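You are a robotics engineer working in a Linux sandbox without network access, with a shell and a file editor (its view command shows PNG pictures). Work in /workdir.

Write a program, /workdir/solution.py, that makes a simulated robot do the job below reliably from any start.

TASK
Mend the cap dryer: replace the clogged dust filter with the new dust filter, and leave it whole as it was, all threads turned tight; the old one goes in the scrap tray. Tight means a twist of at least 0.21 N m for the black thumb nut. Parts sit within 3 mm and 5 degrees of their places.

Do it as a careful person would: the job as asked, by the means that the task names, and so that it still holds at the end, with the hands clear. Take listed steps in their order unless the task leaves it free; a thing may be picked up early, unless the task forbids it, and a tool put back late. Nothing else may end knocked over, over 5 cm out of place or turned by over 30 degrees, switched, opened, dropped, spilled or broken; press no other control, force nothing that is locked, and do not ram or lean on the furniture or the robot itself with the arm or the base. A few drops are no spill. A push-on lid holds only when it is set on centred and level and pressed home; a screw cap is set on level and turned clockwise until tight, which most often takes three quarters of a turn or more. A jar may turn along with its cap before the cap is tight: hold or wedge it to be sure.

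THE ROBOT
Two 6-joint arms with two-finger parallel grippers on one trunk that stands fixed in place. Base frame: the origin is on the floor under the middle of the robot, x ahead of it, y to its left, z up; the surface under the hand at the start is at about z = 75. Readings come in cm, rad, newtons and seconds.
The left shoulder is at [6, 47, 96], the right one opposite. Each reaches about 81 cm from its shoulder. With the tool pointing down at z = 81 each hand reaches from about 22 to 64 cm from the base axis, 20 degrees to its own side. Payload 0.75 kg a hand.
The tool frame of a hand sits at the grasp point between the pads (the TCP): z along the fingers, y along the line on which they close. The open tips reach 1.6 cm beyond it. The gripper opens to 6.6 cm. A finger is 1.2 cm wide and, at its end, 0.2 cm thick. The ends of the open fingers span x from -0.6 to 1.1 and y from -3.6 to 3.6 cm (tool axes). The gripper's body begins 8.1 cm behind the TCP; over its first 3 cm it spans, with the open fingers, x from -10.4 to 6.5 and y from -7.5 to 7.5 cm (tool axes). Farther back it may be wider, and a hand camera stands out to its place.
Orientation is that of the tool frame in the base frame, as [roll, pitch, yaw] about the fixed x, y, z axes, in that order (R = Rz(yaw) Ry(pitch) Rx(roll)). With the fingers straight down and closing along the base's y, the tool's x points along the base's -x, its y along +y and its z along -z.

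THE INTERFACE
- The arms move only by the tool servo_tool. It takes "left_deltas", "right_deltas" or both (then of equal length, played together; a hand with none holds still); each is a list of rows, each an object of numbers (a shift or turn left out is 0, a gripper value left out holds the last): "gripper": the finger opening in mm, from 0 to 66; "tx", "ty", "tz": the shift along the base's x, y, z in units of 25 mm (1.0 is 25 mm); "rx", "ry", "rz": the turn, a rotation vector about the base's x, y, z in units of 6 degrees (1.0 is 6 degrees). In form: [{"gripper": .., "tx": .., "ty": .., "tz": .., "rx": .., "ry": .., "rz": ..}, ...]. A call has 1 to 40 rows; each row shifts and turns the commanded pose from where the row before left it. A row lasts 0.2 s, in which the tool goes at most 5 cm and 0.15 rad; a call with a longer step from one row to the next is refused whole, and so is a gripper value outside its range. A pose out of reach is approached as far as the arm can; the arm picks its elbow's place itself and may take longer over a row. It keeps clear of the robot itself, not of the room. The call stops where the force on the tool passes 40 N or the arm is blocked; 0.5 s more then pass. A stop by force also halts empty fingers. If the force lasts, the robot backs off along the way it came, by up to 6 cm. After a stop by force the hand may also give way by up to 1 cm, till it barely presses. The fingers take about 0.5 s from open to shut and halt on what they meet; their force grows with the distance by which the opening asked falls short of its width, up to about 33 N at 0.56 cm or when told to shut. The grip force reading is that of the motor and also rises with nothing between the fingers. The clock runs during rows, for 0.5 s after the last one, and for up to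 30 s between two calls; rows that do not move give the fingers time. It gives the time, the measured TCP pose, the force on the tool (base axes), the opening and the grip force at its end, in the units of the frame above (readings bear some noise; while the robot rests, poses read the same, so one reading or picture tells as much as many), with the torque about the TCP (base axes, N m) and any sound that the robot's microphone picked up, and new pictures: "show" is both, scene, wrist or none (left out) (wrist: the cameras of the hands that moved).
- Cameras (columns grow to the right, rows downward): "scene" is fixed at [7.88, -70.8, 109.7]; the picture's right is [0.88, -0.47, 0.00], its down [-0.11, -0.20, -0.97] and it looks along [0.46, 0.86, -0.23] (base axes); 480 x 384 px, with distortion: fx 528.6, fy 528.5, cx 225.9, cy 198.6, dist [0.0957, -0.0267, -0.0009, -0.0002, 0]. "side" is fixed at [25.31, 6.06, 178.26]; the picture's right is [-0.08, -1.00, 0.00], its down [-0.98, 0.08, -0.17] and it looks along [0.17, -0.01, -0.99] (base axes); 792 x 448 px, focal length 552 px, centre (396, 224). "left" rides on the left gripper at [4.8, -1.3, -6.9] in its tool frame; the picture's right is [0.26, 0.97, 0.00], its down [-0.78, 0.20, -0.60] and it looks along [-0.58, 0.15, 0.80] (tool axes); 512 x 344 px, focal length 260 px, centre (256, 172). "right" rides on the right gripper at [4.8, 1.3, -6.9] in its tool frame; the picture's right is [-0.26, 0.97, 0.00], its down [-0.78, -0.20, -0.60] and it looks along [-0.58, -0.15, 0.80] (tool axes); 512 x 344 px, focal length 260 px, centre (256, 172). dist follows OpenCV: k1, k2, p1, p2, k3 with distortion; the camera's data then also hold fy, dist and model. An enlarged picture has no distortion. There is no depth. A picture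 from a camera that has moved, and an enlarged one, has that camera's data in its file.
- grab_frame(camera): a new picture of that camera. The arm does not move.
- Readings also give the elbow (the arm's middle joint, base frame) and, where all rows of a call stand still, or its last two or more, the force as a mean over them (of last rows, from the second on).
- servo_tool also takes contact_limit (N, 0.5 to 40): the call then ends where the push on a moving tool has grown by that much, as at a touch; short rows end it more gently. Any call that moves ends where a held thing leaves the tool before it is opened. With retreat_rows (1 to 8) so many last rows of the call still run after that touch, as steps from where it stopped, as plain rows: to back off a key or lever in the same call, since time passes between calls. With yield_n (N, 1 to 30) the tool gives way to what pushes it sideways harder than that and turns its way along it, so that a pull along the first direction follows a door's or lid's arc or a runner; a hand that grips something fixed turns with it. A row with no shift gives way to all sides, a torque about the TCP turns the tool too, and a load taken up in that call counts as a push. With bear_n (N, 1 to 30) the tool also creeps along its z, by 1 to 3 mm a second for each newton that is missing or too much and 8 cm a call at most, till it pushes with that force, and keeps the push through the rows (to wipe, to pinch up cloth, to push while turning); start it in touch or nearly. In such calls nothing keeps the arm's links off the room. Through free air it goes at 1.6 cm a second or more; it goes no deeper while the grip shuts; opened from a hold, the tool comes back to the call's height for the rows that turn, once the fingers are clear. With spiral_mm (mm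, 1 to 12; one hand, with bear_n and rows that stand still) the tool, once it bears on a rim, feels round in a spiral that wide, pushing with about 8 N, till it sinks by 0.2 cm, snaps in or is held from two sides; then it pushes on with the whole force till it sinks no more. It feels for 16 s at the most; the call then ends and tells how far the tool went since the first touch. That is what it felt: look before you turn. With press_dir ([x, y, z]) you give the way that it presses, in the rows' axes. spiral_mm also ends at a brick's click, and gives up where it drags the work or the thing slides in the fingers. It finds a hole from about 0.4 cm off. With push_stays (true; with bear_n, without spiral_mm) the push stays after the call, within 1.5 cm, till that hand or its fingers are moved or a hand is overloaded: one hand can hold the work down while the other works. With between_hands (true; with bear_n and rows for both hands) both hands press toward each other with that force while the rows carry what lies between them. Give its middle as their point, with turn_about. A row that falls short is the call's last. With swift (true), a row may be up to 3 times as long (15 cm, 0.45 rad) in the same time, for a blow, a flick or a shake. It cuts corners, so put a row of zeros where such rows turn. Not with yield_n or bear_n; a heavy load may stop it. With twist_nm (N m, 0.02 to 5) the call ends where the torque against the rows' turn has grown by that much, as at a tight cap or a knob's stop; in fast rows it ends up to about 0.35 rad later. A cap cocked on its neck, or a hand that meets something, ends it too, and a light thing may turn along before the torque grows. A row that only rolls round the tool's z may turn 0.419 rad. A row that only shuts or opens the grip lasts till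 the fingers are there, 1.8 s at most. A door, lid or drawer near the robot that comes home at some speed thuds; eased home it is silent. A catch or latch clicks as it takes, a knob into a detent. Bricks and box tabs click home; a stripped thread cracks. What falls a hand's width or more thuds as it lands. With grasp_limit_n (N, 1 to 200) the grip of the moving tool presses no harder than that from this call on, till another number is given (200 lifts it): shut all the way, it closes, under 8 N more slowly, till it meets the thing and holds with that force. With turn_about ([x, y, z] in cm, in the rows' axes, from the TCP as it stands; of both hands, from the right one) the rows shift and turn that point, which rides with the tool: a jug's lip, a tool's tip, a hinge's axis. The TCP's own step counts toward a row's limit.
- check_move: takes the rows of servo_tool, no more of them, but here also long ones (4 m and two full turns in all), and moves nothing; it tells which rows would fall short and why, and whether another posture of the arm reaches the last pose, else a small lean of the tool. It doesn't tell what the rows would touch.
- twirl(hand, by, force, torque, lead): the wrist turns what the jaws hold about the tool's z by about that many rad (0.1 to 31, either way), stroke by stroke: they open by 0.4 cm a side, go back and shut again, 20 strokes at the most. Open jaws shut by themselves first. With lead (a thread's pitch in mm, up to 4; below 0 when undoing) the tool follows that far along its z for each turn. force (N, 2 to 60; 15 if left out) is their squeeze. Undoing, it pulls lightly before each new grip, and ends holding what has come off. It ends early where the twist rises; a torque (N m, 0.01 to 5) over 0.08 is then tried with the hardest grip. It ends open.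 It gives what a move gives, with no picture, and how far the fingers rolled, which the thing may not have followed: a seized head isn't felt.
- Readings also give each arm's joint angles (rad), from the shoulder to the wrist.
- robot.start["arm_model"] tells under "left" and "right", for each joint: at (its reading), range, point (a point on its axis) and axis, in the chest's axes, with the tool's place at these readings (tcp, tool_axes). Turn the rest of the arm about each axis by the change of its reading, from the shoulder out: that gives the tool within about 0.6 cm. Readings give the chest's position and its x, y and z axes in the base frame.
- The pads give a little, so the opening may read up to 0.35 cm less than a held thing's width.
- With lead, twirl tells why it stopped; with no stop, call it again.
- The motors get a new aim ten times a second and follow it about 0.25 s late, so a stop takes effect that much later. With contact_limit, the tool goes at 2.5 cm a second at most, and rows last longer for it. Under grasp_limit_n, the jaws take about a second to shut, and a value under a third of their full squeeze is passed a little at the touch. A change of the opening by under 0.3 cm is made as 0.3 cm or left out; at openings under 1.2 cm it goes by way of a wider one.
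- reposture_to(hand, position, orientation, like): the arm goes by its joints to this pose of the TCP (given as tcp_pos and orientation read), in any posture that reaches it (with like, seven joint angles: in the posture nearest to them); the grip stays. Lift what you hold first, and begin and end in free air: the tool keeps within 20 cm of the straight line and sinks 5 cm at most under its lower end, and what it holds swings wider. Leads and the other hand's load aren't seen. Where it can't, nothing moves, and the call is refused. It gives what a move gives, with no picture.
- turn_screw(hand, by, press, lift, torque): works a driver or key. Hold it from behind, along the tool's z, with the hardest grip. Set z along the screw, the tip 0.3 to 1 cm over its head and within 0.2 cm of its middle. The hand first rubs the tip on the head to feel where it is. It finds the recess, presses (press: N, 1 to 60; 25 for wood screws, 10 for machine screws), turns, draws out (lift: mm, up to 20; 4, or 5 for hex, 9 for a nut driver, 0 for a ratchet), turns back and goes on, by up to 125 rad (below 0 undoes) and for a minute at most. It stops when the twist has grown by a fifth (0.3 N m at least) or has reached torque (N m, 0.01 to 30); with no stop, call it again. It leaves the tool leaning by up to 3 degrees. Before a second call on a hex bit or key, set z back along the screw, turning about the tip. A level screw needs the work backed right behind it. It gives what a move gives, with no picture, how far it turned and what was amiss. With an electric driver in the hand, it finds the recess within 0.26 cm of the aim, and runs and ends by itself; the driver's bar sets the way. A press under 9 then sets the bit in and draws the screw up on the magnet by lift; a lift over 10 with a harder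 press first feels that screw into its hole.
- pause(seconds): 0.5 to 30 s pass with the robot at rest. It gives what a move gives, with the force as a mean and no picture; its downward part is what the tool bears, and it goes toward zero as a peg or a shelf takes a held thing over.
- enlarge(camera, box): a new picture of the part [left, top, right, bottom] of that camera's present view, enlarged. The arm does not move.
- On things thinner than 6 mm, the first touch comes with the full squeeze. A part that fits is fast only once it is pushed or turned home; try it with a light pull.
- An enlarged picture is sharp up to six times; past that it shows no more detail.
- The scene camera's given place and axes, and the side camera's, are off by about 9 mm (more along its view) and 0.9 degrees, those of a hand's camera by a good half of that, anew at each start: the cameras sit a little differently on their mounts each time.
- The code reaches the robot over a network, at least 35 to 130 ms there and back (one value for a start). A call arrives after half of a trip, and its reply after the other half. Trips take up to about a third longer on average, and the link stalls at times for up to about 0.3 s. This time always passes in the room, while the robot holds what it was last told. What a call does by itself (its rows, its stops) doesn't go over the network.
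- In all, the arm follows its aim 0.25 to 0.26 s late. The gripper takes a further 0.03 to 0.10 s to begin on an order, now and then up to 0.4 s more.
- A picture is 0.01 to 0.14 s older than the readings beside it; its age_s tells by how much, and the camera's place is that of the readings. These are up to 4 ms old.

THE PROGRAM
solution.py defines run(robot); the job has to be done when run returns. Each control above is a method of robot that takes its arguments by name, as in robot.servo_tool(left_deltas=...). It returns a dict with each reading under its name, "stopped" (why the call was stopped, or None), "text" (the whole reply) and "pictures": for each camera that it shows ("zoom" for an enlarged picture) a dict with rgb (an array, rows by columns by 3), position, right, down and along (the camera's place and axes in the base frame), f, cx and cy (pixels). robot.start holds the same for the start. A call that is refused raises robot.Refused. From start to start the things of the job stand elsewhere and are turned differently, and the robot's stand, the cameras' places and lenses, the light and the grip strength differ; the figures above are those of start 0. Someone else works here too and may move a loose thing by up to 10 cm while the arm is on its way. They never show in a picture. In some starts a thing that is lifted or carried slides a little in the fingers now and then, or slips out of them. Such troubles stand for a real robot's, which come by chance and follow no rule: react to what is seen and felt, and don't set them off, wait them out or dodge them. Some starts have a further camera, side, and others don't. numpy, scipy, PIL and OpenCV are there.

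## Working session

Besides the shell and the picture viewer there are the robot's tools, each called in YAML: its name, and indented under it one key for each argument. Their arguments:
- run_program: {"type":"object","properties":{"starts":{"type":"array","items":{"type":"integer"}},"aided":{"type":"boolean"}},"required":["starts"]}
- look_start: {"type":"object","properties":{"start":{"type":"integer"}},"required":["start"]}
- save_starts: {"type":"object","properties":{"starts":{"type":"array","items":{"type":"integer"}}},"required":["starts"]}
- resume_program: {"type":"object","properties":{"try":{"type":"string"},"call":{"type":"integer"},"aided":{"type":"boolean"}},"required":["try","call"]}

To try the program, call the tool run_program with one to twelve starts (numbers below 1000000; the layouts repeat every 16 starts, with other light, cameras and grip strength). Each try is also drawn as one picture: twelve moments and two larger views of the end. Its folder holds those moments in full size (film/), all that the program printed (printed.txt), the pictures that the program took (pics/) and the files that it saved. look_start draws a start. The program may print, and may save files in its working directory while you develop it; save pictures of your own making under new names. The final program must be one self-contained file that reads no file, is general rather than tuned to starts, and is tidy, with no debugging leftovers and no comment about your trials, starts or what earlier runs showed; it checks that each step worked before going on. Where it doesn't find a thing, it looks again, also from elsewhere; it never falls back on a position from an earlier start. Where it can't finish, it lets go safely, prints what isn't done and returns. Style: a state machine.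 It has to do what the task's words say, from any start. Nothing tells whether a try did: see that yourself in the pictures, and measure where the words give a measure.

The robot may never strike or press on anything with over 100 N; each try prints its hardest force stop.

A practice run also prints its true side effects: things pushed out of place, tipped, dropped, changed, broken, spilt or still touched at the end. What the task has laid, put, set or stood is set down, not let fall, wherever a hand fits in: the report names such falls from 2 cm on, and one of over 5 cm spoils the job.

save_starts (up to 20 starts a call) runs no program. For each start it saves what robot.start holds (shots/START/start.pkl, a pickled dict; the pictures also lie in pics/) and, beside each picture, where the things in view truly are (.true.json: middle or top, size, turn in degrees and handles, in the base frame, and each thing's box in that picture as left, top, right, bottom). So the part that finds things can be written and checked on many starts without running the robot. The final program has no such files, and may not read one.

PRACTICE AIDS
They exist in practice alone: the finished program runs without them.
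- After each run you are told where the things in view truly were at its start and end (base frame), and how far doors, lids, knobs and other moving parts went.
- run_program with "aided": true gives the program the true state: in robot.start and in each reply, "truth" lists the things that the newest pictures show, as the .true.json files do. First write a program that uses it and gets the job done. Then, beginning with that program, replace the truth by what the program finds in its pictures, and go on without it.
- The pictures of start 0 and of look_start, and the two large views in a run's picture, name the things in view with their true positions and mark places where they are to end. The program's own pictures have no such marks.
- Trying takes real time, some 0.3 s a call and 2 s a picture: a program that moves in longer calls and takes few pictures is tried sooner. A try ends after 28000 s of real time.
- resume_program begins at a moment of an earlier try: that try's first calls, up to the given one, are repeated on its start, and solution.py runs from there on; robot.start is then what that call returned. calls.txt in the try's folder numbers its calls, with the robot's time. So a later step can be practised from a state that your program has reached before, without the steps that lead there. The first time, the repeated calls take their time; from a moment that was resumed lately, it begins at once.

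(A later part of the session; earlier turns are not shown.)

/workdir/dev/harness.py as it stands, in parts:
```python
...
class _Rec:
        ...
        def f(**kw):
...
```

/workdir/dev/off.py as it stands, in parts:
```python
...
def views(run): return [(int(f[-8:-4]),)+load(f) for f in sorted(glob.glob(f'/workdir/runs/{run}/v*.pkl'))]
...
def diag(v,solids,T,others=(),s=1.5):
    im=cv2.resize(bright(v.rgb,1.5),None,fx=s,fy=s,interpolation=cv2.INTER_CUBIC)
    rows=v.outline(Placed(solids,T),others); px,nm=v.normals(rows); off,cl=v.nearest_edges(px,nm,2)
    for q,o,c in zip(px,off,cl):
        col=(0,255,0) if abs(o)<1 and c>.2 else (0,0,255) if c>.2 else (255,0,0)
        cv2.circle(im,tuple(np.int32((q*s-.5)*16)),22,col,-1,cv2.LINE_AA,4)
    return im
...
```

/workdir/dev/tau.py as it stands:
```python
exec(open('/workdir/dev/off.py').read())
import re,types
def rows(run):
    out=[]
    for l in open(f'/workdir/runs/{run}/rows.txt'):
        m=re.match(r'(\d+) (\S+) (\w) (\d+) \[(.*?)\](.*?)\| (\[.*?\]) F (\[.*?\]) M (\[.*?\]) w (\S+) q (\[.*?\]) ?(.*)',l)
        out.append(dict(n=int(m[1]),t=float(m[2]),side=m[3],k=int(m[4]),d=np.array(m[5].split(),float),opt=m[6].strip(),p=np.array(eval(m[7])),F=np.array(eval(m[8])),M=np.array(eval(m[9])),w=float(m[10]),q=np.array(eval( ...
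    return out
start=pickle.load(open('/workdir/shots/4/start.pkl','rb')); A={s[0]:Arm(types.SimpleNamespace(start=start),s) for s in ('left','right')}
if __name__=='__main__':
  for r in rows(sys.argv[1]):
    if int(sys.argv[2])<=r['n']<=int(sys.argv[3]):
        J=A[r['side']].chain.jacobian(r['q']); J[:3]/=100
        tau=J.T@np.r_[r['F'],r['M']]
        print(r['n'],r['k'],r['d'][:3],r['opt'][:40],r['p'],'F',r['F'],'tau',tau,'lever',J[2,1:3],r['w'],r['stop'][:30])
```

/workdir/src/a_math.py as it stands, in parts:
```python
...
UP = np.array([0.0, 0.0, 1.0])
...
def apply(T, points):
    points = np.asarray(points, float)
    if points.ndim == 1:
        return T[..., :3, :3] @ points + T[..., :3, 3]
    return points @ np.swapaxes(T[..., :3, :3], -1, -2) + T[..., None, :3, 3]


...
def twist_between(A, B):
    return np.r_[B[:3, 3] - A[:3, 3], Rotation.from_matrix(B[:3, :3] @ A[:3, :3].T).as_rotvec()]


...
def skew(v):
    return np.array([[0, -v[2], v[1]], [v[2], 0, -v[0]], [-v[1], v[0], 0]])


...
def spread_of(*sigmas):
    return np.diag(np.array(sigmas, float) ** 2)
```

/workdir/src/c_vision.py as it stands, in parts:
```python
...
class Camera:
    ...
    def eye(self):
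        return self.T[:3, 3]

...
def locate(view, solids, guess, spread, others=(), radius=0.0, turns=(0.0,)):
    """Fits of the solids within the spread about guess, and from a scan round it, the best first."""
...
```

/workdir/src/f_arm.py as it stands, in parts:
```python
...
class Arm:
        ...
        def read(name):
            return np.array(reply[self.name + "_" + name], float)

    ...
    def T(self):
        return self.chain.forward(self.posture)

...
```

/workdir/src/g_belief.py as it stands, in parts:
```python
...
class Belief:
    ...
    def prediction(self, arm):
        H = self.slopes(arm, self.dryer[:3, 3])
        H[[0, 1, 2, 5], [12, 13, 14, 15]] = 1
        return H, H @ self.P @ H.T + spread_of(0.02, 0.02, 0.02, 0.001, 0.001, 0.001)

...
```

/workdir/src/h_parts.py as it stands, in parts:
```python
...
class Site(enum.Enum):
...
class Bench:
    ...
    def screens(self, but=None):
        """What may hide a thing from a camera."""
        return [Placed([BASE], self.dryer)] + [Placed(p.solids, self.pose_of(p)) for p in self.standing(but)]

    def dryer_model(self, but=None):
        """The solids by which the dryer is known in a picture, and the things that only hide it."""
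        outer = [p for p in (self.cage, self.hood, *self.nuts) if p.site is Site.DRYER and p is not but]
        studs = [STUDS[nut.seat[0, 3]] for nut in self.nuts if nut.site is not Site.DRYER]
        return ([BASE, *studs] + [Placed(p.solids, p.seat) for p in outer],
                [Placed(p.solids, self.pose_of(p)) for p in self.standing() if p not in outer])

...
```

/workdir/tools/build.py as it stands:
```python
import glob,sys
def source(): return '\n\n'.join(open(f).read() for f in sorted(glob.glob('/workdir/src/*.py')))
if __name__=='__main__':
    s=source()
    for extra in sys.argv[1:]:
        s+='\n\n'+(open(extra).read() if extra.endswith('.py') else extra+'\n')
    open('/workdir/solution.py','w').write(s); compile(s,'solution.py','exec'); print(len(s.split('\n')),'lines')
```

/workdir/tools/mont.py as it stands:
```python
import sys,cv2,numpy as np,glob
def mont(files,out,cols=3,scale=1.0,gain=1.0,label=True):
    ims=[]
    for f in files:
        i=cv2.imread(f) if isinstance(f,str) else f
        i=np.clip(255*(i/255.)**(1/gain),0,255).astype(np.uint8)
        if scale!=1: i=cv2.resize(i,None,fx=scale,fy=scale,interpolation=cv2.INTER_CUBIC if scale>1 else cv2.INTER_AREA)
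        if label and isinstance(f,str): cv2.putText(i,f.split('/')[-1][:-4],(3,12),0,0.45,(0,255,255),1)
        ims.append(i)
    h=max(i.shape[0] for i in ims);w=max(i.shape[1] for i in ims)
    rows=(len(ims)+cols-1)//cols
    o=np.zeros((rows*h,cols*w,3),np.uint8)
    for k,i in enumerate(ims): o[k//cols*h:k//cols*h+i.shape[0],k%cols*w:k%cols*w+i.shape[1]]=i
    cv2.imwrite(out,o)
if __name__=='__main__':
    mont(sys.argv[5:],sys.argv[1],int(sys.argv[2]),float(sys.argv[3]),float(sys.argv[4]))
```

```bash
cd /workdir; cp solution.py v/solution_034.py; awk '/CHOOSE new dust/{f=1} f' runs/034_start4/log.txt | grep -vE "^    wind|bear [0-9]" | cut -c1-170 | sed 's/ off \[.*//; s/ dryer \[.*//' | awk '/SEAT/{p=1} /CHOOSE/{if(p)print; p=0} p'
```

```text
521 t=1025 real=827 SEAT new dust filter 
    523 inspect_hold 0.92/182 [ 0.01  0.   -0.03] [-0.1 -0.2 -0. ] at [33.55  9.86 89.07] tilt 0.6 0.5s
    523 sight ok 0.86/67 tool rel [-0.05  0.04 -0.02] [ 0.   0.1 -0.3]
    529 inspect_hold 0.91/178 [0. 0. 0.] [-0. -0. -0.] at [33.59  9.87 88.26] tilt 0.4 0.5s
    529 sight ok 0.94/73 tool rel [ 0.01 -0.    0.  ] [ 0. -0.  0.]
    pressed [ 0.01  0.02 -6.25] [-0.  -0.1  0.3] part in
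537 t=1049 real=851 RELEASE new dust filter 
    542 sight ok 0.91/69 tool rel [-0.04  0.    0.06] [-0.1 -0.1 -0. ]
    542 sits_right 0.91/181 [ 0.02 -0.02  0.01] [-0.1 -0.   0. ] at [33.47 10.07 81.34] tilt 0.1 0.5s
542 t=1053 real=856 CHOOSE new dust filter [([33.4, 10.2, 82.5], -129.0, 0), ([33.4, 10.3, 81.5], -106.0, 0)]
562 t=1080 real=876 SEAT charcoal filter 
    564 inspect_hold 0.93/191 [ 0.01  0.   -0.01] [ 0.  -0.3  0. ] at [33.39  9.93 89.03] tilt 0.7 0.6s
    564 sight ok 0.84/72 tool rel [-0.01  0.03 -0.05] [ 0.1 -0.  -0. ]
    570 inspect_hold 0.93/192 [-0. -0. -0.] [ 0.1  0.1 -0. ] at [33.48  9.99 88.22] tilt 0.1 0.4s
    570 sight ok 0.87/75 tool rel [-0.01 -0.02  0.  ] [-0.   0.   0.1]
    pressed [ 0.21 -0.24 -0.46] [-0.8 -0.5 -0. ] part in
    ! call 577 stopped in row 8 (left hand): it sank and bears again, or is held from two sides; the commanded pose is now the measured one []
    pressed [-0.27  0.31 -3.46] [-0.3 -0.5  0.8] part in
577 t=1108 real=905 RELEASE charcoal filter 
    582 sight ok 0.98/79 tool rel [-0.   -0.02  0.01] [-0.1 -0.   0. ]
    582 sits_right 0.91/186 [-0.08  0.04 -0.07] [-0.  -0.1  0. ] at [33.35 10.13 83.76] tilt 0.1 0.5s
582 t=1112 real=909 CHOOSE charcoal filter [([33.3, 10.3, 84.8], -110.0, 0), ([33.4, 10.3, 81.5], -106.0, 0)]
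607 t=1148 real=935 SEAT filter guard 
    609 inspect_hold 0.81/162 [-0.   -0.01 -0.02] [0.4 0.5 0. ] at [33.25 10.17 88.99] tilt 1.0 0.5s
    609 sight ok 0.90/63 tool rel [ 0.02 -0.02  0.02] [-0.   0.  -0.1]
    613 inspect_hold 0.80/159 [-0. -0. -0.] [ 0. -0.  0.] at [33.37 10.18 88.12] tilt 0.3 0.5s
    613 sight ok 0.89/64 tool rel [ 0.02  0.01 -0.01] [0.1 0.  0. ]
    pressed [ 0.15 -0.22 -0.31] [-1.  -0.7 -0. ] part in
    ! call 619 stopped in row 8 (left hand): it sank and bears again, or is held from two sides; the commanded pose is now the measured one []
    pressed [-0.3   0.27 -1.47] [-0.5 -0.6  0.3] part in
619 t=1168 real=957 RELEASE filter guard 
    624 sight ok 0.90/75 tool rel [ 0.02 -0.01  0.02] [-0.   0.  -0.1]
    624 sits_right 0.79/150 [-0.04 -0.02 -0.1 ] [ 0.2 -0.  -0. ] at [33.37 10.06 85.73] tilt 0.2 0.6s
624 t=1173 real=962 CHOOSE filter guard [([33.3, 10.3, 86.6], -96.0, 0), ([33.4, 10.3, 81.5], -106.0, 0)]
643 t=1209 real=990 SEAT air hood 
    645 inspect_hold 0.85/171 [ 0.01 -0.01 -0.05] [-0.1  0.  -0. ] at [33.38 10.   88.81] tilt 0.3 0.5s
    645 sight ok 0.98/41 tool rel [-0.    0.02 -0.03] [ 0.1 -0.   0. ]
    649 inspect_hold 0.84/169 [ 0.   -0.    0.02] [ 0. -0. -0.] at [33.36 10.01 83.79] tilt 0.3 0.5s
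    649 sight ok 0.86/19 tool rel [-0.02 -0.   -0.01] [ 0.  0. -0.]
    pressed [ 0.08 -0.17 -0.36] [-0.6 -0.6  0. ] part in
    ! call 656 stopped in row 8 (left hand): it sank and bears again, or is held from two sides; the commanded pose is now the measured one []
    pressed [-0.21  0.15 -1.68] [-1.  -0.5 -0.1] part in
656 t=1233 real=1017 RELEASE air hood 
    661 sight ok 0.75/182 tool rel [0.11 0.07 0.06] [-0.1  0.3 -0.5]
    661 sits_right 0.80/159 [-0.01 -0.07 -0.04] [-0.3  0.1  0. ] at [33.48  9.86 81.3 ] tilt 0.3 0.7s
661 t=1238 real=1022 CHOOSE air hood [([33.4, 10.1, 88.0], -106.0, 0), ([33.4, 10.3, 81.5], -106.0, 0)]
684 t=1271 real=1044 SEAT second thumb nut 
    686 inspect_hold 0.88/67 [0.03 0.01 0.02] [ 0.  -0.6 -0. ] at [35.48 17.97 85.26] tilt 0.2 0.2s
    686 sight ok 0.75/125 tool rel [-0.08 -0.06 -0.01] [-0.2  0.1  0.4]
    691 inspect_hold 0.90/70 [0.01 0.   0.01] [-0.1 -0.2 -0. ] at [35.93 17.84 83.79] tilt 0.5 0.3s
    691 sight ok 0.76/100 tool rel [-0.01 -0.02  0.  ] [ 0.1 -0.   0. ]
    pressed [-0.02  0.06 -0.99] [-0.   0.9 -0.1] part in
693 t=1298 real=1074 RELEASE second thumb nut 
    698 sight ok 0.67/139 tool rel [-0.08 -0.01 -0.  ] [-0.  -0.  -0.1]
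    698 sits_right 0.80/61 [-0.01  0.   -0.04] [-0.2 -0.9  0. ] at [35.7  17.91 82.44] tilt 1.0 0.5s
698 t=1302 real=1080 CHOOSE second thumb nut [([35.7, 18.2, 83.1], -126.0, 0), ([23.6, 16.9, 76.5], -74.0, 0), ([33.4, 10.3, 81.5], -106.0, 0)]
850 t=1637 real=1369 SEAT first thumb nut 
    852 inspect_hold 0.88/57 [ 0.04 -0.16 -0.19] [-0.8  0.2 -0.1] at [31.12  4.16 85.23] tilt 1.1 0.3s
    852 sight ok 0.69/58 tool rel [0.44 0.18 0.25] [ 0.8 -0.8  0.9]
    857 inspect_hold 0.80/52 [-0.   -0.   -0.02] [0.5 0.3 0. ] at [30.77  4.3  83.76] tilt 0.5 0.3s
    857 sight ok 0.80/68 tool rel [ 0.03 -0.01  0.  ] [ 0.2 -0.   0.1]
    ! call 859 stopped in row 8 (left hand): it sank and bears again, or is held from two sides; the commanded pose is now the measured one []
    pressed [ 0.05 -0.01 -0.63] [-0.7 -0.7 -0.2] part in
859 t=1650 real=1384 RELEASE first thumb nut 
    864 sight ok 0.65/98 tool rel [0.02 0.09 0.03] [ 0.1  0.  -0.1]
    864 sits_right 0.79/55 [-0.06  0.11  0.16] [ 0.5 -0.7  0. ] at [30.73  4.39 82.7 ] tilt 0.8 0.3s
864 t=1654 real=1389 CHOOSE first thumb nut [([33.4, 20.7, 82.5], -144.0, 0), ([30.7, 4.5, 83.1], -3.0, 0), ([32.0, 12.6, 81.5], -99.0, 0)]
1049 t=2032 real=1684 SEAT dome cage 
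    1051 inspect_hold 0.68/228 [-0.01 -0.01  0.  ] [-0.   0.1  0.1] at [40.4  20.09 98.26] tilt 1.6 1.0s
    1051 sight ok 0.57/67 tool rel [-0.22 -0.18 -0.06] [-0.   0.4  0.3]
    1057 inspect_hold 0.75/249 [-0.    0.01  0.  ] [0.1 0.1 0.1] at [31.66 12.31 91.68] tilt 0.5 1.1s
    1057 sight ok 0.80/24 tool rel [ 0.07 -0.08  0.  ] [-0.1 -0.1 -0.1]
    pressed [ 0.   -0.03 -2.06] [-0.5 -0.5  0.1] part in
1062 t=2053 real=1702 RELEASE dome cage 
    1067 sight ok 0.68/220 tool rel [-0.01 -0.01 -0.09] [ 0.1 -0.  -0.1]
    1067 sits_right 0.77/298 [ 0.02 -0.04  0.01] [-0.5 -0.3  0. ] at [31.82 12.33 89.34] tilt 0.6 1.2s
1067 t=2057 real=1709 CHOOSE dome cage [([31.8, 12.6, 93.1], -102.0, 0), ([31.6, 12.8, 81.5], -102.0, 0)]
```

```bash
cd /workdir; awk '/CHOOSE new dust/{f=1} f' runs/034_start3/log.txt | grep -vE "^    wind|bear [0-9]" | cut -c1-170 | sed 's/ off \[.*//; s/ dryer \[.*//' | awk '/SEAT/{p=1} /CHOOSE/{if(p)print; p=0} p'; grep -E "wind|strokes|wrench|hangs" runs/034_start3/log.txt | sed 's/nut-axis.*true//' | cut -c1-100 | awk '/strokes|wrench|16\.|stopped/ || NR%3==0'
```

```text
541 t=1099 real=925 SEAT new dust filter 
    543 inspect_hold 0.94/167 [-0.01  0.01 -0.  ] [ 0.2  0.1 -0. ] at [34.67 -6.71 88.92] tilt 2.0 0.3s
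    543 sight ok 0.93/97 tool rel [ 0.07 -0.04  0.01] [-0.   0.1 -0.3]
    549 inspect_hold 0.88/156 [0. 0. 0.] [-0. -0. -0.] at [ 34.72 -10.24  87.78] tilt 0.4 0.5s
    549 sight ok 0.92/76 tool rel [ 0.02  0.04 -0.05] [0.  0.1 0. ]
    pressed [ 0.03 -0.13 -6.4 ] [-1.5 -0.5  0.3] part in
561 t=1126 real=955 RELEASE new dust filter 
    566 sight ok 0.90/66 tool rel [-0.    0.04  0.02] [-0. -0.  0.]
    566 sits_right 0.95/169 [ 0.04 -0.02  0.  ] [0.1 0.2 0. ] at [ 34.77 -10.4   81.32] tilt 0.2 0.6s
566 t=1131 real=960 CHOOSE new dust filter [([34.9, -10.0, 82.5], -4.0, 0), ([34.9, -10.0, 81.5], -109.0, 0)]
587 t=1163 real=984 SEAT charcoal filter 
    589 inspect_hold 0.97/181 [-0.01  0.    0.  ] [-0.1 -0.   0. ] at [34.6  -6.88 89.28] tilt 1.9 0.4s
    589 sight ok 0.95/99 tool rel [ 0.   -0.06  0.01] [-0.1  0.1 -0.1]
    594 inspect_hold 0.94/175 [ 0.  0. -0.] [-0.1  0.1 -0. ] at [ 34.87 -10.54  88.45] tilt 0.5 0.3s
    594 sight ok 0.86/69 tool rel [ 0.02  0.02 -0.04] [ 0. -0. -0.]
    pressed [ 0.06 -0.13 -3.83] [-0.6 -0.3  0.1] part in
601 t=1182 real=1001 RELEASE charcoal filter 
    606 sight ok 0.90/99 tool rel [0.01 0.05 0.06] [-0.   0.   0.1]
    606 sits_right 0.93/174 [-0.01  0.05 -0.01] [0.  0.2 0. ] at [ 34.77 -10.38  83.81] tilt 0.2 0.4s
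606 t=1186 real=1007 CHOOSE charcoal filter [([34.8, -10.0, 84.8], -111.0, 0), ([34.9, -10.0, 81.5], -109.0, 0)]
629 t=1227 real=1032 SEAT filter guard 
    631 inspect_hold 0.91/199 [-0.01  0.    0.02] [ 0.1 -0.1  0. ] at [ 34.87 -10.27  89.02] tilt 0.2 0.7s
    631 sight ok 0.83/75 tool rel [-0.01 -0.06 -0.01] [ 0.  -0.   0.2]
    637 inspect_hold 0.89/195 [ 0. -0. -0.] [0.  0.1 0. ] at [ 34.8  -10.36  88.39] tilt 0.5 0.5s
    637 sight ok 0.79/70 tool rel [-0.02 -0.01  0.  ] [0. 0. 0.]
    pressed [-0.02  0.02 -1.7 ] [ 0.8 -0.5  0. ] part in
644 t=1248 real=1050 RELEASE filter guard 
    649 sight ok 0.83/63 tool rel [ 0.    0.   -0.02] [0. 0. 0.]
    649 sits_right 0.91/192 [ 0.03  0.07 -0.01] [ 0.1 -0.  -0. ] at [ 34.77 -10.35  85.81] tilt 0.1 0.7s
649 t=1253 real=1056 CHOOSE filter guard [([34.9, -10.0, 86.6], -111.0, 0), ([34.9, -10.0, 81.5], -109.0, 0)]
671 t=1293 real=1087 SEAT air hood 
    673 inspect_hold 0.93/186 [-0.5   0.06 -0.22] [ 0.3  2.4 -0.2] at [ 37.62 -10.59  89.49] tilt 2.7 0.5s
    673 sight ok 0.77/43 tool rel [-0.1   0.01 -0.06] [ 0.1  0.4 -0.1]
    679 inspect_hold 0.88/177 [-0. -0. -0.] [-0.  0. -0.] at [ 34.84 -10.2   84.01] tilt 0.5 0.6s
    679 sight ok 1.00/55 tool rel [0.03 0.02 0.02] [ 0.  -0.1  0.1]
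    pressed [ 0.18  0.02 -1.96] [ 0.7 -0.8 -0.1] part in
685 t=1312 real=1107 RELEASE air hood 
    690 sight ok 0.81/215 tool rel [-0.14  0.14  0.03] [-0.4 -0.3 -0.1]
    690 sits_right 0.83/157 [ 0.04  0.05 -0.03] [ 0.2 -0.1 -0.1] at [ 35.02 -10.2   81.3 ] tilt 0.2 0.6s
690 t=1318 real=1113 CHOOSE air hood [([35.0, -9.9, 88.0], -109.0, 0), ([34.9, -10.0, 81.5], -109.0, 0)]
714 t=1360 real=1143 SEAT second thumb nut 
    716 inspect_hold 0.89/70 [-0. -0. -0.] [-0.3  0.2  0. ] at [37.51 -2.64 85.27] tilt 0.8 0.4s
    716 sight ok 0.78/72 tool rel [-0.04 -0.02  0.09] [ 0.4 -0.1 -0.5]
    722 inspect_hold 0.89/70 [ 0.  0. -0.] [-0. -0. -0.] at [37.79 -2.42 84.3 ] tilt 0.7 0.4s
    722 sight ok 0.77/70 tool rel [-0.01 -0.   -0.02] [ 0.1  0.1 -0. ]
    ! call 729 stopped in row 8 (right hand): it sank and bears again, or is held from two sides; the commanded pose is now the measured one []
    pressed [-0.02 -0.23 -0.81] [ 1.2 -0.5  0.2] part in
729 t=1382 real=1167 RELEASE second thumb nut 
    734 sight ok 0.68/100 tool rel [ 0.1  -0.01  0.08] [ 0.1 -0.1  0.5]
    734 sits_right 0.85/66 [-0.09 -0.07  0.11] [ 0.2 -0.  -0. ] at [37.51 -2.67 82.57] tilt 0.2 0.4s
734 t=1386 real=1173 CHOOSE second thumb nut [([37.5, -2.3, 83.1], -7.0, 0), ([44.9, -15.7, 76.5], -32.0, 0), ([34.8, -10.1, 81.5], -109.0, 0)]
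948 t=1809 real=1535 SEAT first thumb nut 
    950 inspect_hold 0.89/68 [-0.   -0.01 -0.01] [-0.2  0.2  0. ] at [ 29.9  -15.55  86.16] tilt 0.4 0.2s
    950 sight ok 0.74/92 tool rel [0.38 0.16 0.23] [-0.1  0.3 -0.6]
    954 inspect_hold 0.91/69 [-0.01 -0.01 -0.02] [-0.3  0.1  0. ] at [ 32.81 -18.01  83.6 ] tilt 0.4 0.3s
    954 sight ok 0.83/60 tool rel [-0.03  0.   -0.02] [-0.1  0.1 -0. ]
    ! call 959 stopped in row 8 (right hand): it sank and bears again, or is held from two sides; the commanded pose is now the measured one []
    pressed [-0.11  0.04 -0.86] [ 1.3 -0.8  0.5] part in
959 t=1827 real=1553 RELEASE first thumb nut 
    964 sight ok 0.68/104 tool rel [ 0.06 -0.03  0.03] [-0.  -0.   0.1]
    964 sits_right 0.88/67 [0.06 0.03 0.16] [-0.9 -0.   0. ] at [ 32.88 -17.97  82.55] tilt 0.9 0.2s
964 t=1832 real=1557 CHOOSE first thumb nut [([40.3, -3.1, 82.5], -57.0, 0), ([32.6, -17.6, 83.1], -150.0, 0), ([36.5, -10.3, 81.5], -118.0, 0)]
1110 t=2176 real=1826 SEAT dome cage 
    1112 inspect_hold 0.87/379 [-0.01  0.    0.02] [-0.   0.  -0.1] at [ 25.32 -12.29  97.2 ] tilt 0.2 0.9s
    1112 sight ok 0.67/89 tool rel [ 0.04 -0.15 -0.01] [-0.1  0.4 -0. ]
    ! call 1115 stopped in row 5 (left hand): the force on the tool changed by as much as was asked; the commanded pose now lies on the row's line, as far along as the to
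1115 t=2185 real=1834 RECOVER dome cage !!!!!! stopped in row 5 (left hand): the force on the tool changed by as much as was asked; the commanded pose now lies on the row
    1118 inspect_hold 0.87/365 [-0.   -0.01 -0.01] [-0.1  0.  -0. ] at [ 36.3  -12.37  96.78] tilt 0.7 0.9s
1118 t=2187 real=1837 CARRY dome cage 
1119 t=2191 real=1840 SEAT dome cage 
    1121 inspect_hold 0.86/375 [-0.    0.    0.01] [ 0.   0.1 -0.1] at [ 24.78 -12.39  96.89] tilt 0.2 1.0s
    1121 sight ok 0.76/101 tool rel [-0.01  0.01 -0.03] [-0.1  0.   0.1]
    ! call 1124 stopped in row 5 (left hand): the force on the tool changed by as much as was asked; the commanded pose now lies on the row's line, as far along as the to
1124 t=2200 real=1849 RECOVER dome cage !!!!!! stopped in row 5 (left hand): the force on the tool changed by as much as was asked; the commanded pose now lies on the row
    1127 inspect_hold 0.87/369 [-0.   -0.01 -0.01] [-0.  0. -0.] at [ 36.14 -12.4   97.08] tilt 0.5 0.8s
1127 t=2203 real=1852 CARRY dome cage 
1128 t=2207 real=1855 SEAT dome cage 
    1130 inspect_hold 0.84/347 [ 0.13 -0.13  0.01] [-1.2 -1.2 -0. ] at [ 25.06 -12.3   96.75] tilt 1.6 1.0s
    1130 sight ok 0.71/95 tool rel [-0.01  0.02  0.01] [ 0.   0.1 -0.1]
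    ! call 1134 stopped in row 5 (left hand): the force on the tool changed by as much as was asked; the commanded pose now lies on the row's line, as far along as the to
1134 t=2216 real=1863 RECOVER dome cage !!!!!! stopped in row 5 (left hand): the force on the tool changed by as much as was asked; the commanded pose now lies on the row
    1137 inspect_hold 0.84/347 [-0.   -0.01 -0.01] [-0.1  0.  -0. ] at [ 36.08 -12.04  95.6 ] tilt 0.5 0.8s
1137 t=2219 real=1866 CARRY dome cage 
1140 t=2234 real=1875 SET_DOWN dome cage 
    1142 inspect_hold 0.84/346 [-0.01  0.   -0.01] [ 0.   0.  -0.1] at [40.88 10.94 78.41] tilt 0.2 0.8s
    pressed [ 0.28 -0.29 -0.81] [-0.8 -0.3  0.3] part in
1145 t=2242 real=1882 RELEASE dome cage 
    1150 find_loose 0.89/333 [-0.83  0.41 -0.37] [ 0.6  0.3 -0.3] at [40.39 10.97 75.43] tilt 0.7 1.2s
1150 t=2247 real=1887 CHOOSE dome cage [([40.3, 10.9, 79.7], 180.0, 0), ([35.9, -11.8, 81.5], -119.0, 0)]
1173 t=2292 real=1918 SEAT dome cage 
    1175 inspect_hold 0.87/344 [ 0.01 -0.    0.  ] [ 0.  -0.  -0.1] at [ 28.16 -20.22  97.03] tilt 0.3 1.1s
    1175 sight ok 0.70/90 tool rel [0.09 0.08 0.01] [ 0.2  0.4 -0.1]
    1181 inspect_hold 0.82/328 [ 0.01  0.   -0.  ] [ 0.  -0.1 -0. ] at [ 36.01 -12.33  91.36] tilt 0.1 1.0s
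    1181 sight ok 0.87/46 tool rel [0.   0.07 0.04] [ 0.1 -0.   0.1]
    pressed [ 0.08  0.   -0.65] [ 0.9 -0.8 -0.4] part in
    ! call 1188 stopped in row 8 (right hand): it sank and bears again, or is held from two sides; the commanded pose is now the measured one []
    pressed [-0.29 -0.33 -1.6 ] [ 1.8 -0.4 -0.3] part in
1188 t=2322 real=1946 RELEASE dome cage 
    1193 sight ok 0.74/298 tool rel [ 0.2  -0.04  0.11] [ 0.2 -0.2  0.9]
    1193 sits_right 0.81/308 [-0.01 -0.   -0.01] [ 0.  -0.  -0.1] at [ 36.02 -12.41  89.14] tilt 0.1 1.0s
1193 t=2326 real=1952 CHOOSE dome cage [([35.8, -12.1, 93.1], -120.0, 0), ([35.9, -11.8, 81.5], -119.0, 0)]
    strokes right lean 11 sweep 1.47
    wind [-1.47] out 0.56 rise 0.09  [35.4, -17.1, 82.6] 112.0 
    wind [-1.47] out 1.85 rise 0.21  [34.6, -17.2, 82.7] -118.0 
    wind [-1.47] out 3.13 rise 0.35  [33.8, -17.4, 82.8] 12.0 
    wind [-1.47] out 4.42 rise 0.48  [33.1, -17.5, 83.0] 132.0 
    wind [-1.47] out 5.70 rise 0.63  [32.2, -17.6, 83.1] -130.0 
    wind [-0.85] out 6.40 rise 0.64  [32.2, -17.6, 83.1] 144.0 
    strokes right lean 8 sweep 1.05
    wind [-1.05] out 0.72 rise 0.07  [37.6, -2.1, 82.6] 143.0 
    wind [-1.05] out 1.61 rise 0.19  [37.7, -2.2, 82.6] 52.0 
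    wind [-1.05] out 2.49 rise 0.25  [37.7, -2.4, 82.7] -40.0 
    wind [-1.05] out 3.38 rise 0.34  [37.7, -2.4, 82.8] -130.0 
    wind [-1.05] out 4.27 rise 0.42  [37.6, -2.3, 82.9] 140.0 
    wind [-1.05] out 4.56 rise 0.46  [37.6, -2.3, 82.9] -48.0 stopped in row 16 (right hand): the he
    wind [-1.05] out 4.86 rise 0.52  [37.6, -2.4, 82.9] 50.0 
    wind [-1.05] out 5.74 rise 0.59  [37.6, -2.4, 83.0] -38.0 
    wind [-0.85] out 6.44 rise 0.68  [37.5, -2.4, 83.1] -135.0 
    strokes right lean 8 sweep 1.05
    wind [0.85] out 5.50 rise 0.54  [37.5, -2.3, 83.0] 94.0 
    wind [1.05] out 4.68 rise 0.42  [37.7, -2.3, 83.0] -176.0 
    wind [1.05] out 3.79 rise 0.33  [37.7, -2.3, 82.9] -94.0 
    wind [1.05] out 2.91 rise 0.28  [37.9, -2.3, 82.8] -7.0 
    wind [1.05] out 2.02 rise 0.19  [38.4, -2.4, 82.7] 107.0 
    wind [1.05] out 1.14 rise 0.11  [38.7, -2.4, 82.7] 173.0 
    wind [ 1.05 16.  ] out 0.25 rise 0.05  [39.1, -2.6, 82.6] -99.0 
    wind [ 1.05 16.  ] out -0.04 rise 0.03  [39.6, -2.6, 82.5] 169.0 
    wind [ 1.05 16.  ] out -0.34 rise 0.02  [39.6, -2.6, 82.5] 78.0 
    wind [ 1.05 16.  ] out -0.63 rise 0.00  [39.9, -2.7, 82.5] -10.0 
    wind [ 1.05 16.  ] out -0.63 rise 0.00  [39.9, -2.7, 82.5] -32.0 stopped in row 5 (right hand): 
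    wrench () 0.27668823761304817
    wrench () 0.3867286495695079
    strokes right lean 14 sweep 1.26
    wind [0.85] out 5.74 rise 0.70  [32.6, -17.6, 83.0] 46.0 
    wind [0.85] out 5.04 rise 0.63  [32.6, -17.6, 83.0] 135.0 
    wind [0.85] out 4.34 rise 0.57  [32.5, -17.7, 82.9] -135.0 
    wind [0.85] out 3.64 rise 0.48  [32.5, -17.7, 82.8] -46.0 
    wind [1.26] out 2.56 rise 0.43  [32.5, -17.8, 82.7] -73.0 
    wind [1.26] out 1.83 rise 0.36  [32.5, -17.8, 82.6] 16.0 
    wind [1.26] out 1.47 rise 0.31  [32.4, -17.8, 82.6] -118.0 
    wind [1.26] out 0.39 rise 0.21  [32.4, -17.9, 82.5] -147.0 
    wind [ 1.26 16.  ] out 0.03 rise 0.19  [31.9, -19.0, 82.5] 176.0 stopped in row 25 (right hand):
    wrench () 0.35067284751903227
```

```bash
cd /workdir; python3 dev/tau.py 034_start3 1112 1126 | cut -c1-220; cat > dev/t7.py <<'EOF'
exec(open('/workdir/dev/off.py').read())
for run,ns in (('034_start4',None),('034_start3',None)):
  for n,v,job in views(run):
    c=job.bench.cage; b=job.bench
    if job.steps and job.part is c and c.site is Site.DRYER and b.dryer is not None and n>12:
        S=job.belief.prediction(job.arm)[1]
        sol,oth=b.dryer_model(but=c); f=locate(v,sol,b.dryer,S+spread_of(.2,.2,0,0,0,.01),oth)[0]
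        g=locate(v,c.solids,f.T@c.seat,spread_of(.3,.3,.1,.01,.01,.03),b.screens(c))[0]
        C=inv(inv(S+spread_of(.2,.2,0,0,0,.01))+f.information); L=np.eye(6); L[:3,3:]=-skew(19*UP); C=L@C@L.T
        top=lambda T: apply(T,(0,0,4.0))
        print(run,n,job.state.name,'dryer %.2f/%d cage %.2f/%d'%(f.share,f.count,g.share,g.count),'off',top(g.T)-top(f.T@c.seat),'tilt',np.degrees(twist_between(f.T@c.seat,g.T)[3:]).round(1),'sd',np.sqrt(np.diag(C))[:2])
EOF
python3 dev/t7.py
```

```text
1113 11 [10.72  0.16 -2.7 ]  [ 35.9  -10.88 103.29] F [-8.5 18.9 -5.6] tau [-0.72  1.94  3.82  0.07  3.92 -0.  ] lever [-0.65 -0.39] 2.04 
1114 1 [-0.43 -0.3   0.21]  [ 35.68 -11.03 103.52] F [-7.3 17.6 -5.8] tau [-0.98  2.17  3.56 -0.04  3.71  0.01] lever [-0.65 -0.38] 2.04 
1115 9 [ 0.01 -0.05 -2.88] {'contact_limit': 20} [ 35.74 -11.31 100.82] F [  7.8 -18.8   4.2] tau [ 0.96 -1.52 -3.71 -0.05 -3.7   0.01] lever [-0.65 -0.39] 2.04 stopped in row 5 (left hand): 
1116 6 [-0.05  0.04  1.89] {'contact_limit': 20} [ 35.77 -11.13 104.15] F [-4.3 11.6 -3.1] tau [-0.93  0.85  1.89 -0.22  2.26 -0.03] lever [-0.65 -0.38] 2.04 
1117 1 [0. 0. 0.]  [ 35.77 -11.14 104.17] F [-1.1  3.   2. ] tau [-0.27 -1.69 -0.67 -0.3   0.22 -0.01] lever [-0.65 -0.38] 2.04 
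1119 6 [-11.08   0.05   2.06]  [ 24.47 -11.48 104.54] F [  2.7 -21.2   3.3] tau [ 2.3  -0.14 -3.85  0.23 -4.08  0.03] lever [-0.61 -0.38] 2.04 
1120 1 [0. 0. 0.]  [ 24.49 -11.45 104.54] F [  4.5 -20.6   3.7] tau [ 1.15 -0.45 -4.02 -0.1  -4.06  0.05] lever [-0.61 -0.38] 2.04 
1122 12 [11.38  0.29 -2.48]  [ 35.78 -10.76 103.33] F [-7.  17.4 -6. ] tau [-1.1   2.34  3.73 -0.07  3.66 -0.03] lever [-0.65 -0.39] 2.04 
1123 1 [-0.33 -0.42  0.2 ]  [ 35.72 -11.06 103.48] F [-7.  16.3 -5.4] tau [-0.78  2.16  3.44  0.    3.57 -0.01] lever [-0.65 -0.38] 2.04 
1124 9 [ 0.03  0.03 -3.29] {'contact_limit': 20} [ 35.75 -11.35 100.36] F [  9.6 -23.2   3.8] tau [ 1.28 -1.18 -4.2   0.12 -4.54  0.03] lever [-0.65 -0.39] 2.04 stopped in row 5 (left hand): 
1125 7 [-0.08  0.1   2.37] {'contact_limit': 20} [ 35.64 -11.14 104.62] F [-2.4  6.1  0.4] tau [-0.42 -0.99  0.07 -0.25  0.92  0.01] lever [-0.65 -0.38] 2.04 
1126 1 [0. 0. 0.]  [ 35.63 -11.14 104.59] F [-0.2  1.3  0.6] tau [-0.28 -0.75 -0.41 -0.2  -0.09  0.03] lever [-0.65 -0.38] 2.04 
034_start4 15 SURVEY dryer 0.68/98 cage 0.77/353 off [-0.01 -0.07 -0.16] tilt [-0.2  0.1  0. ] sd [0.07 0.07]
034_start4 25 SURVEY dryer 0.70/133 cage 0.84/379 off [-0.03  0.06 -0.12] tilt [-0.1  0.1  0.1] sd [0.05 0.06]
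034_start4 30 SURVEY dryer 0.78/117 cage 0.90/87 off [-0.04  0.1  -0.04] tilt [0.2 0.1 0.1] sd [0.06 0.07]
034_start4 34 APPROACH dryer 0.84/43 cage 0.75/240 off [ 0.01 -0.03  0.04] tilt [ 0.1 -0.1  0. ] sd [0.05 0.06]
034_start4 37 APPROACH dryer 0.79/41 cage 0.77/299 off [ 0.   -0.02  0.02] tilt [ 0.1 -0.1 -0. ] sd [0.03 0.04]
034_start4 41 GRASP dryer 0.84/36 cage 0.71/254 off [ 0.01 -0.04  0.02] tilt [-0.1 -0.1  0. ] sd [0.02 0.03]
034_start4 1067 RELEASE dryer 0.75/40 cage 0.77/299 off [ 0.   -0.04  0.08] tilt [-0.5 -0.5 -0.1] sd [0.04 0.05]
034_start3 29 SURVEY dryer 0.61/94 cage 0.78/342 off [-0.05  0.06 -0.13] tilt [-0.4  0.1  0. ] sd [0.06 0.07]
034_start3 33 SURVEY dryer 0.54/84 cage 0.78/355 off [ 0.02 -0.1  -0.07] tilt [ 0.2 -0.1  0.1] sd [0.07 0.07]
034_start3 36 SURVEY dryer 0.97/28 cage 0.00/0 off [0. 0. 0.] tilt [0. 0. 0.] sd [0.14 0.16]
034_start3 39 APPROACH dryer 0.86/65 cage 0.84/321 off [-0.01 -0.   -0.03] tilt [-0.  -0.1 -0. ] sd [0.06 0.05]
034_start3 42 APPROACH dryer 0.93/50 cage 0.87/385 off [-0.   -0.02 -0.02] tilt [ 0.1 -0.   0. ] sd [0.03 0.04]
034_start3 46 GRASP dryer 0.95/55 cage 0.85/392 off [0.01 0.01 0.02] tilt [ 0.1 -0.  -0. ] sd [0.03 0.04]
034_start3 1193 RELEASE dryer 0.68/64 cage 0.81/308 off [-0.12 -0.16 -0.11] tilt [-0.3 -0.1 -1. ] sd [0.05 0.05]
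```

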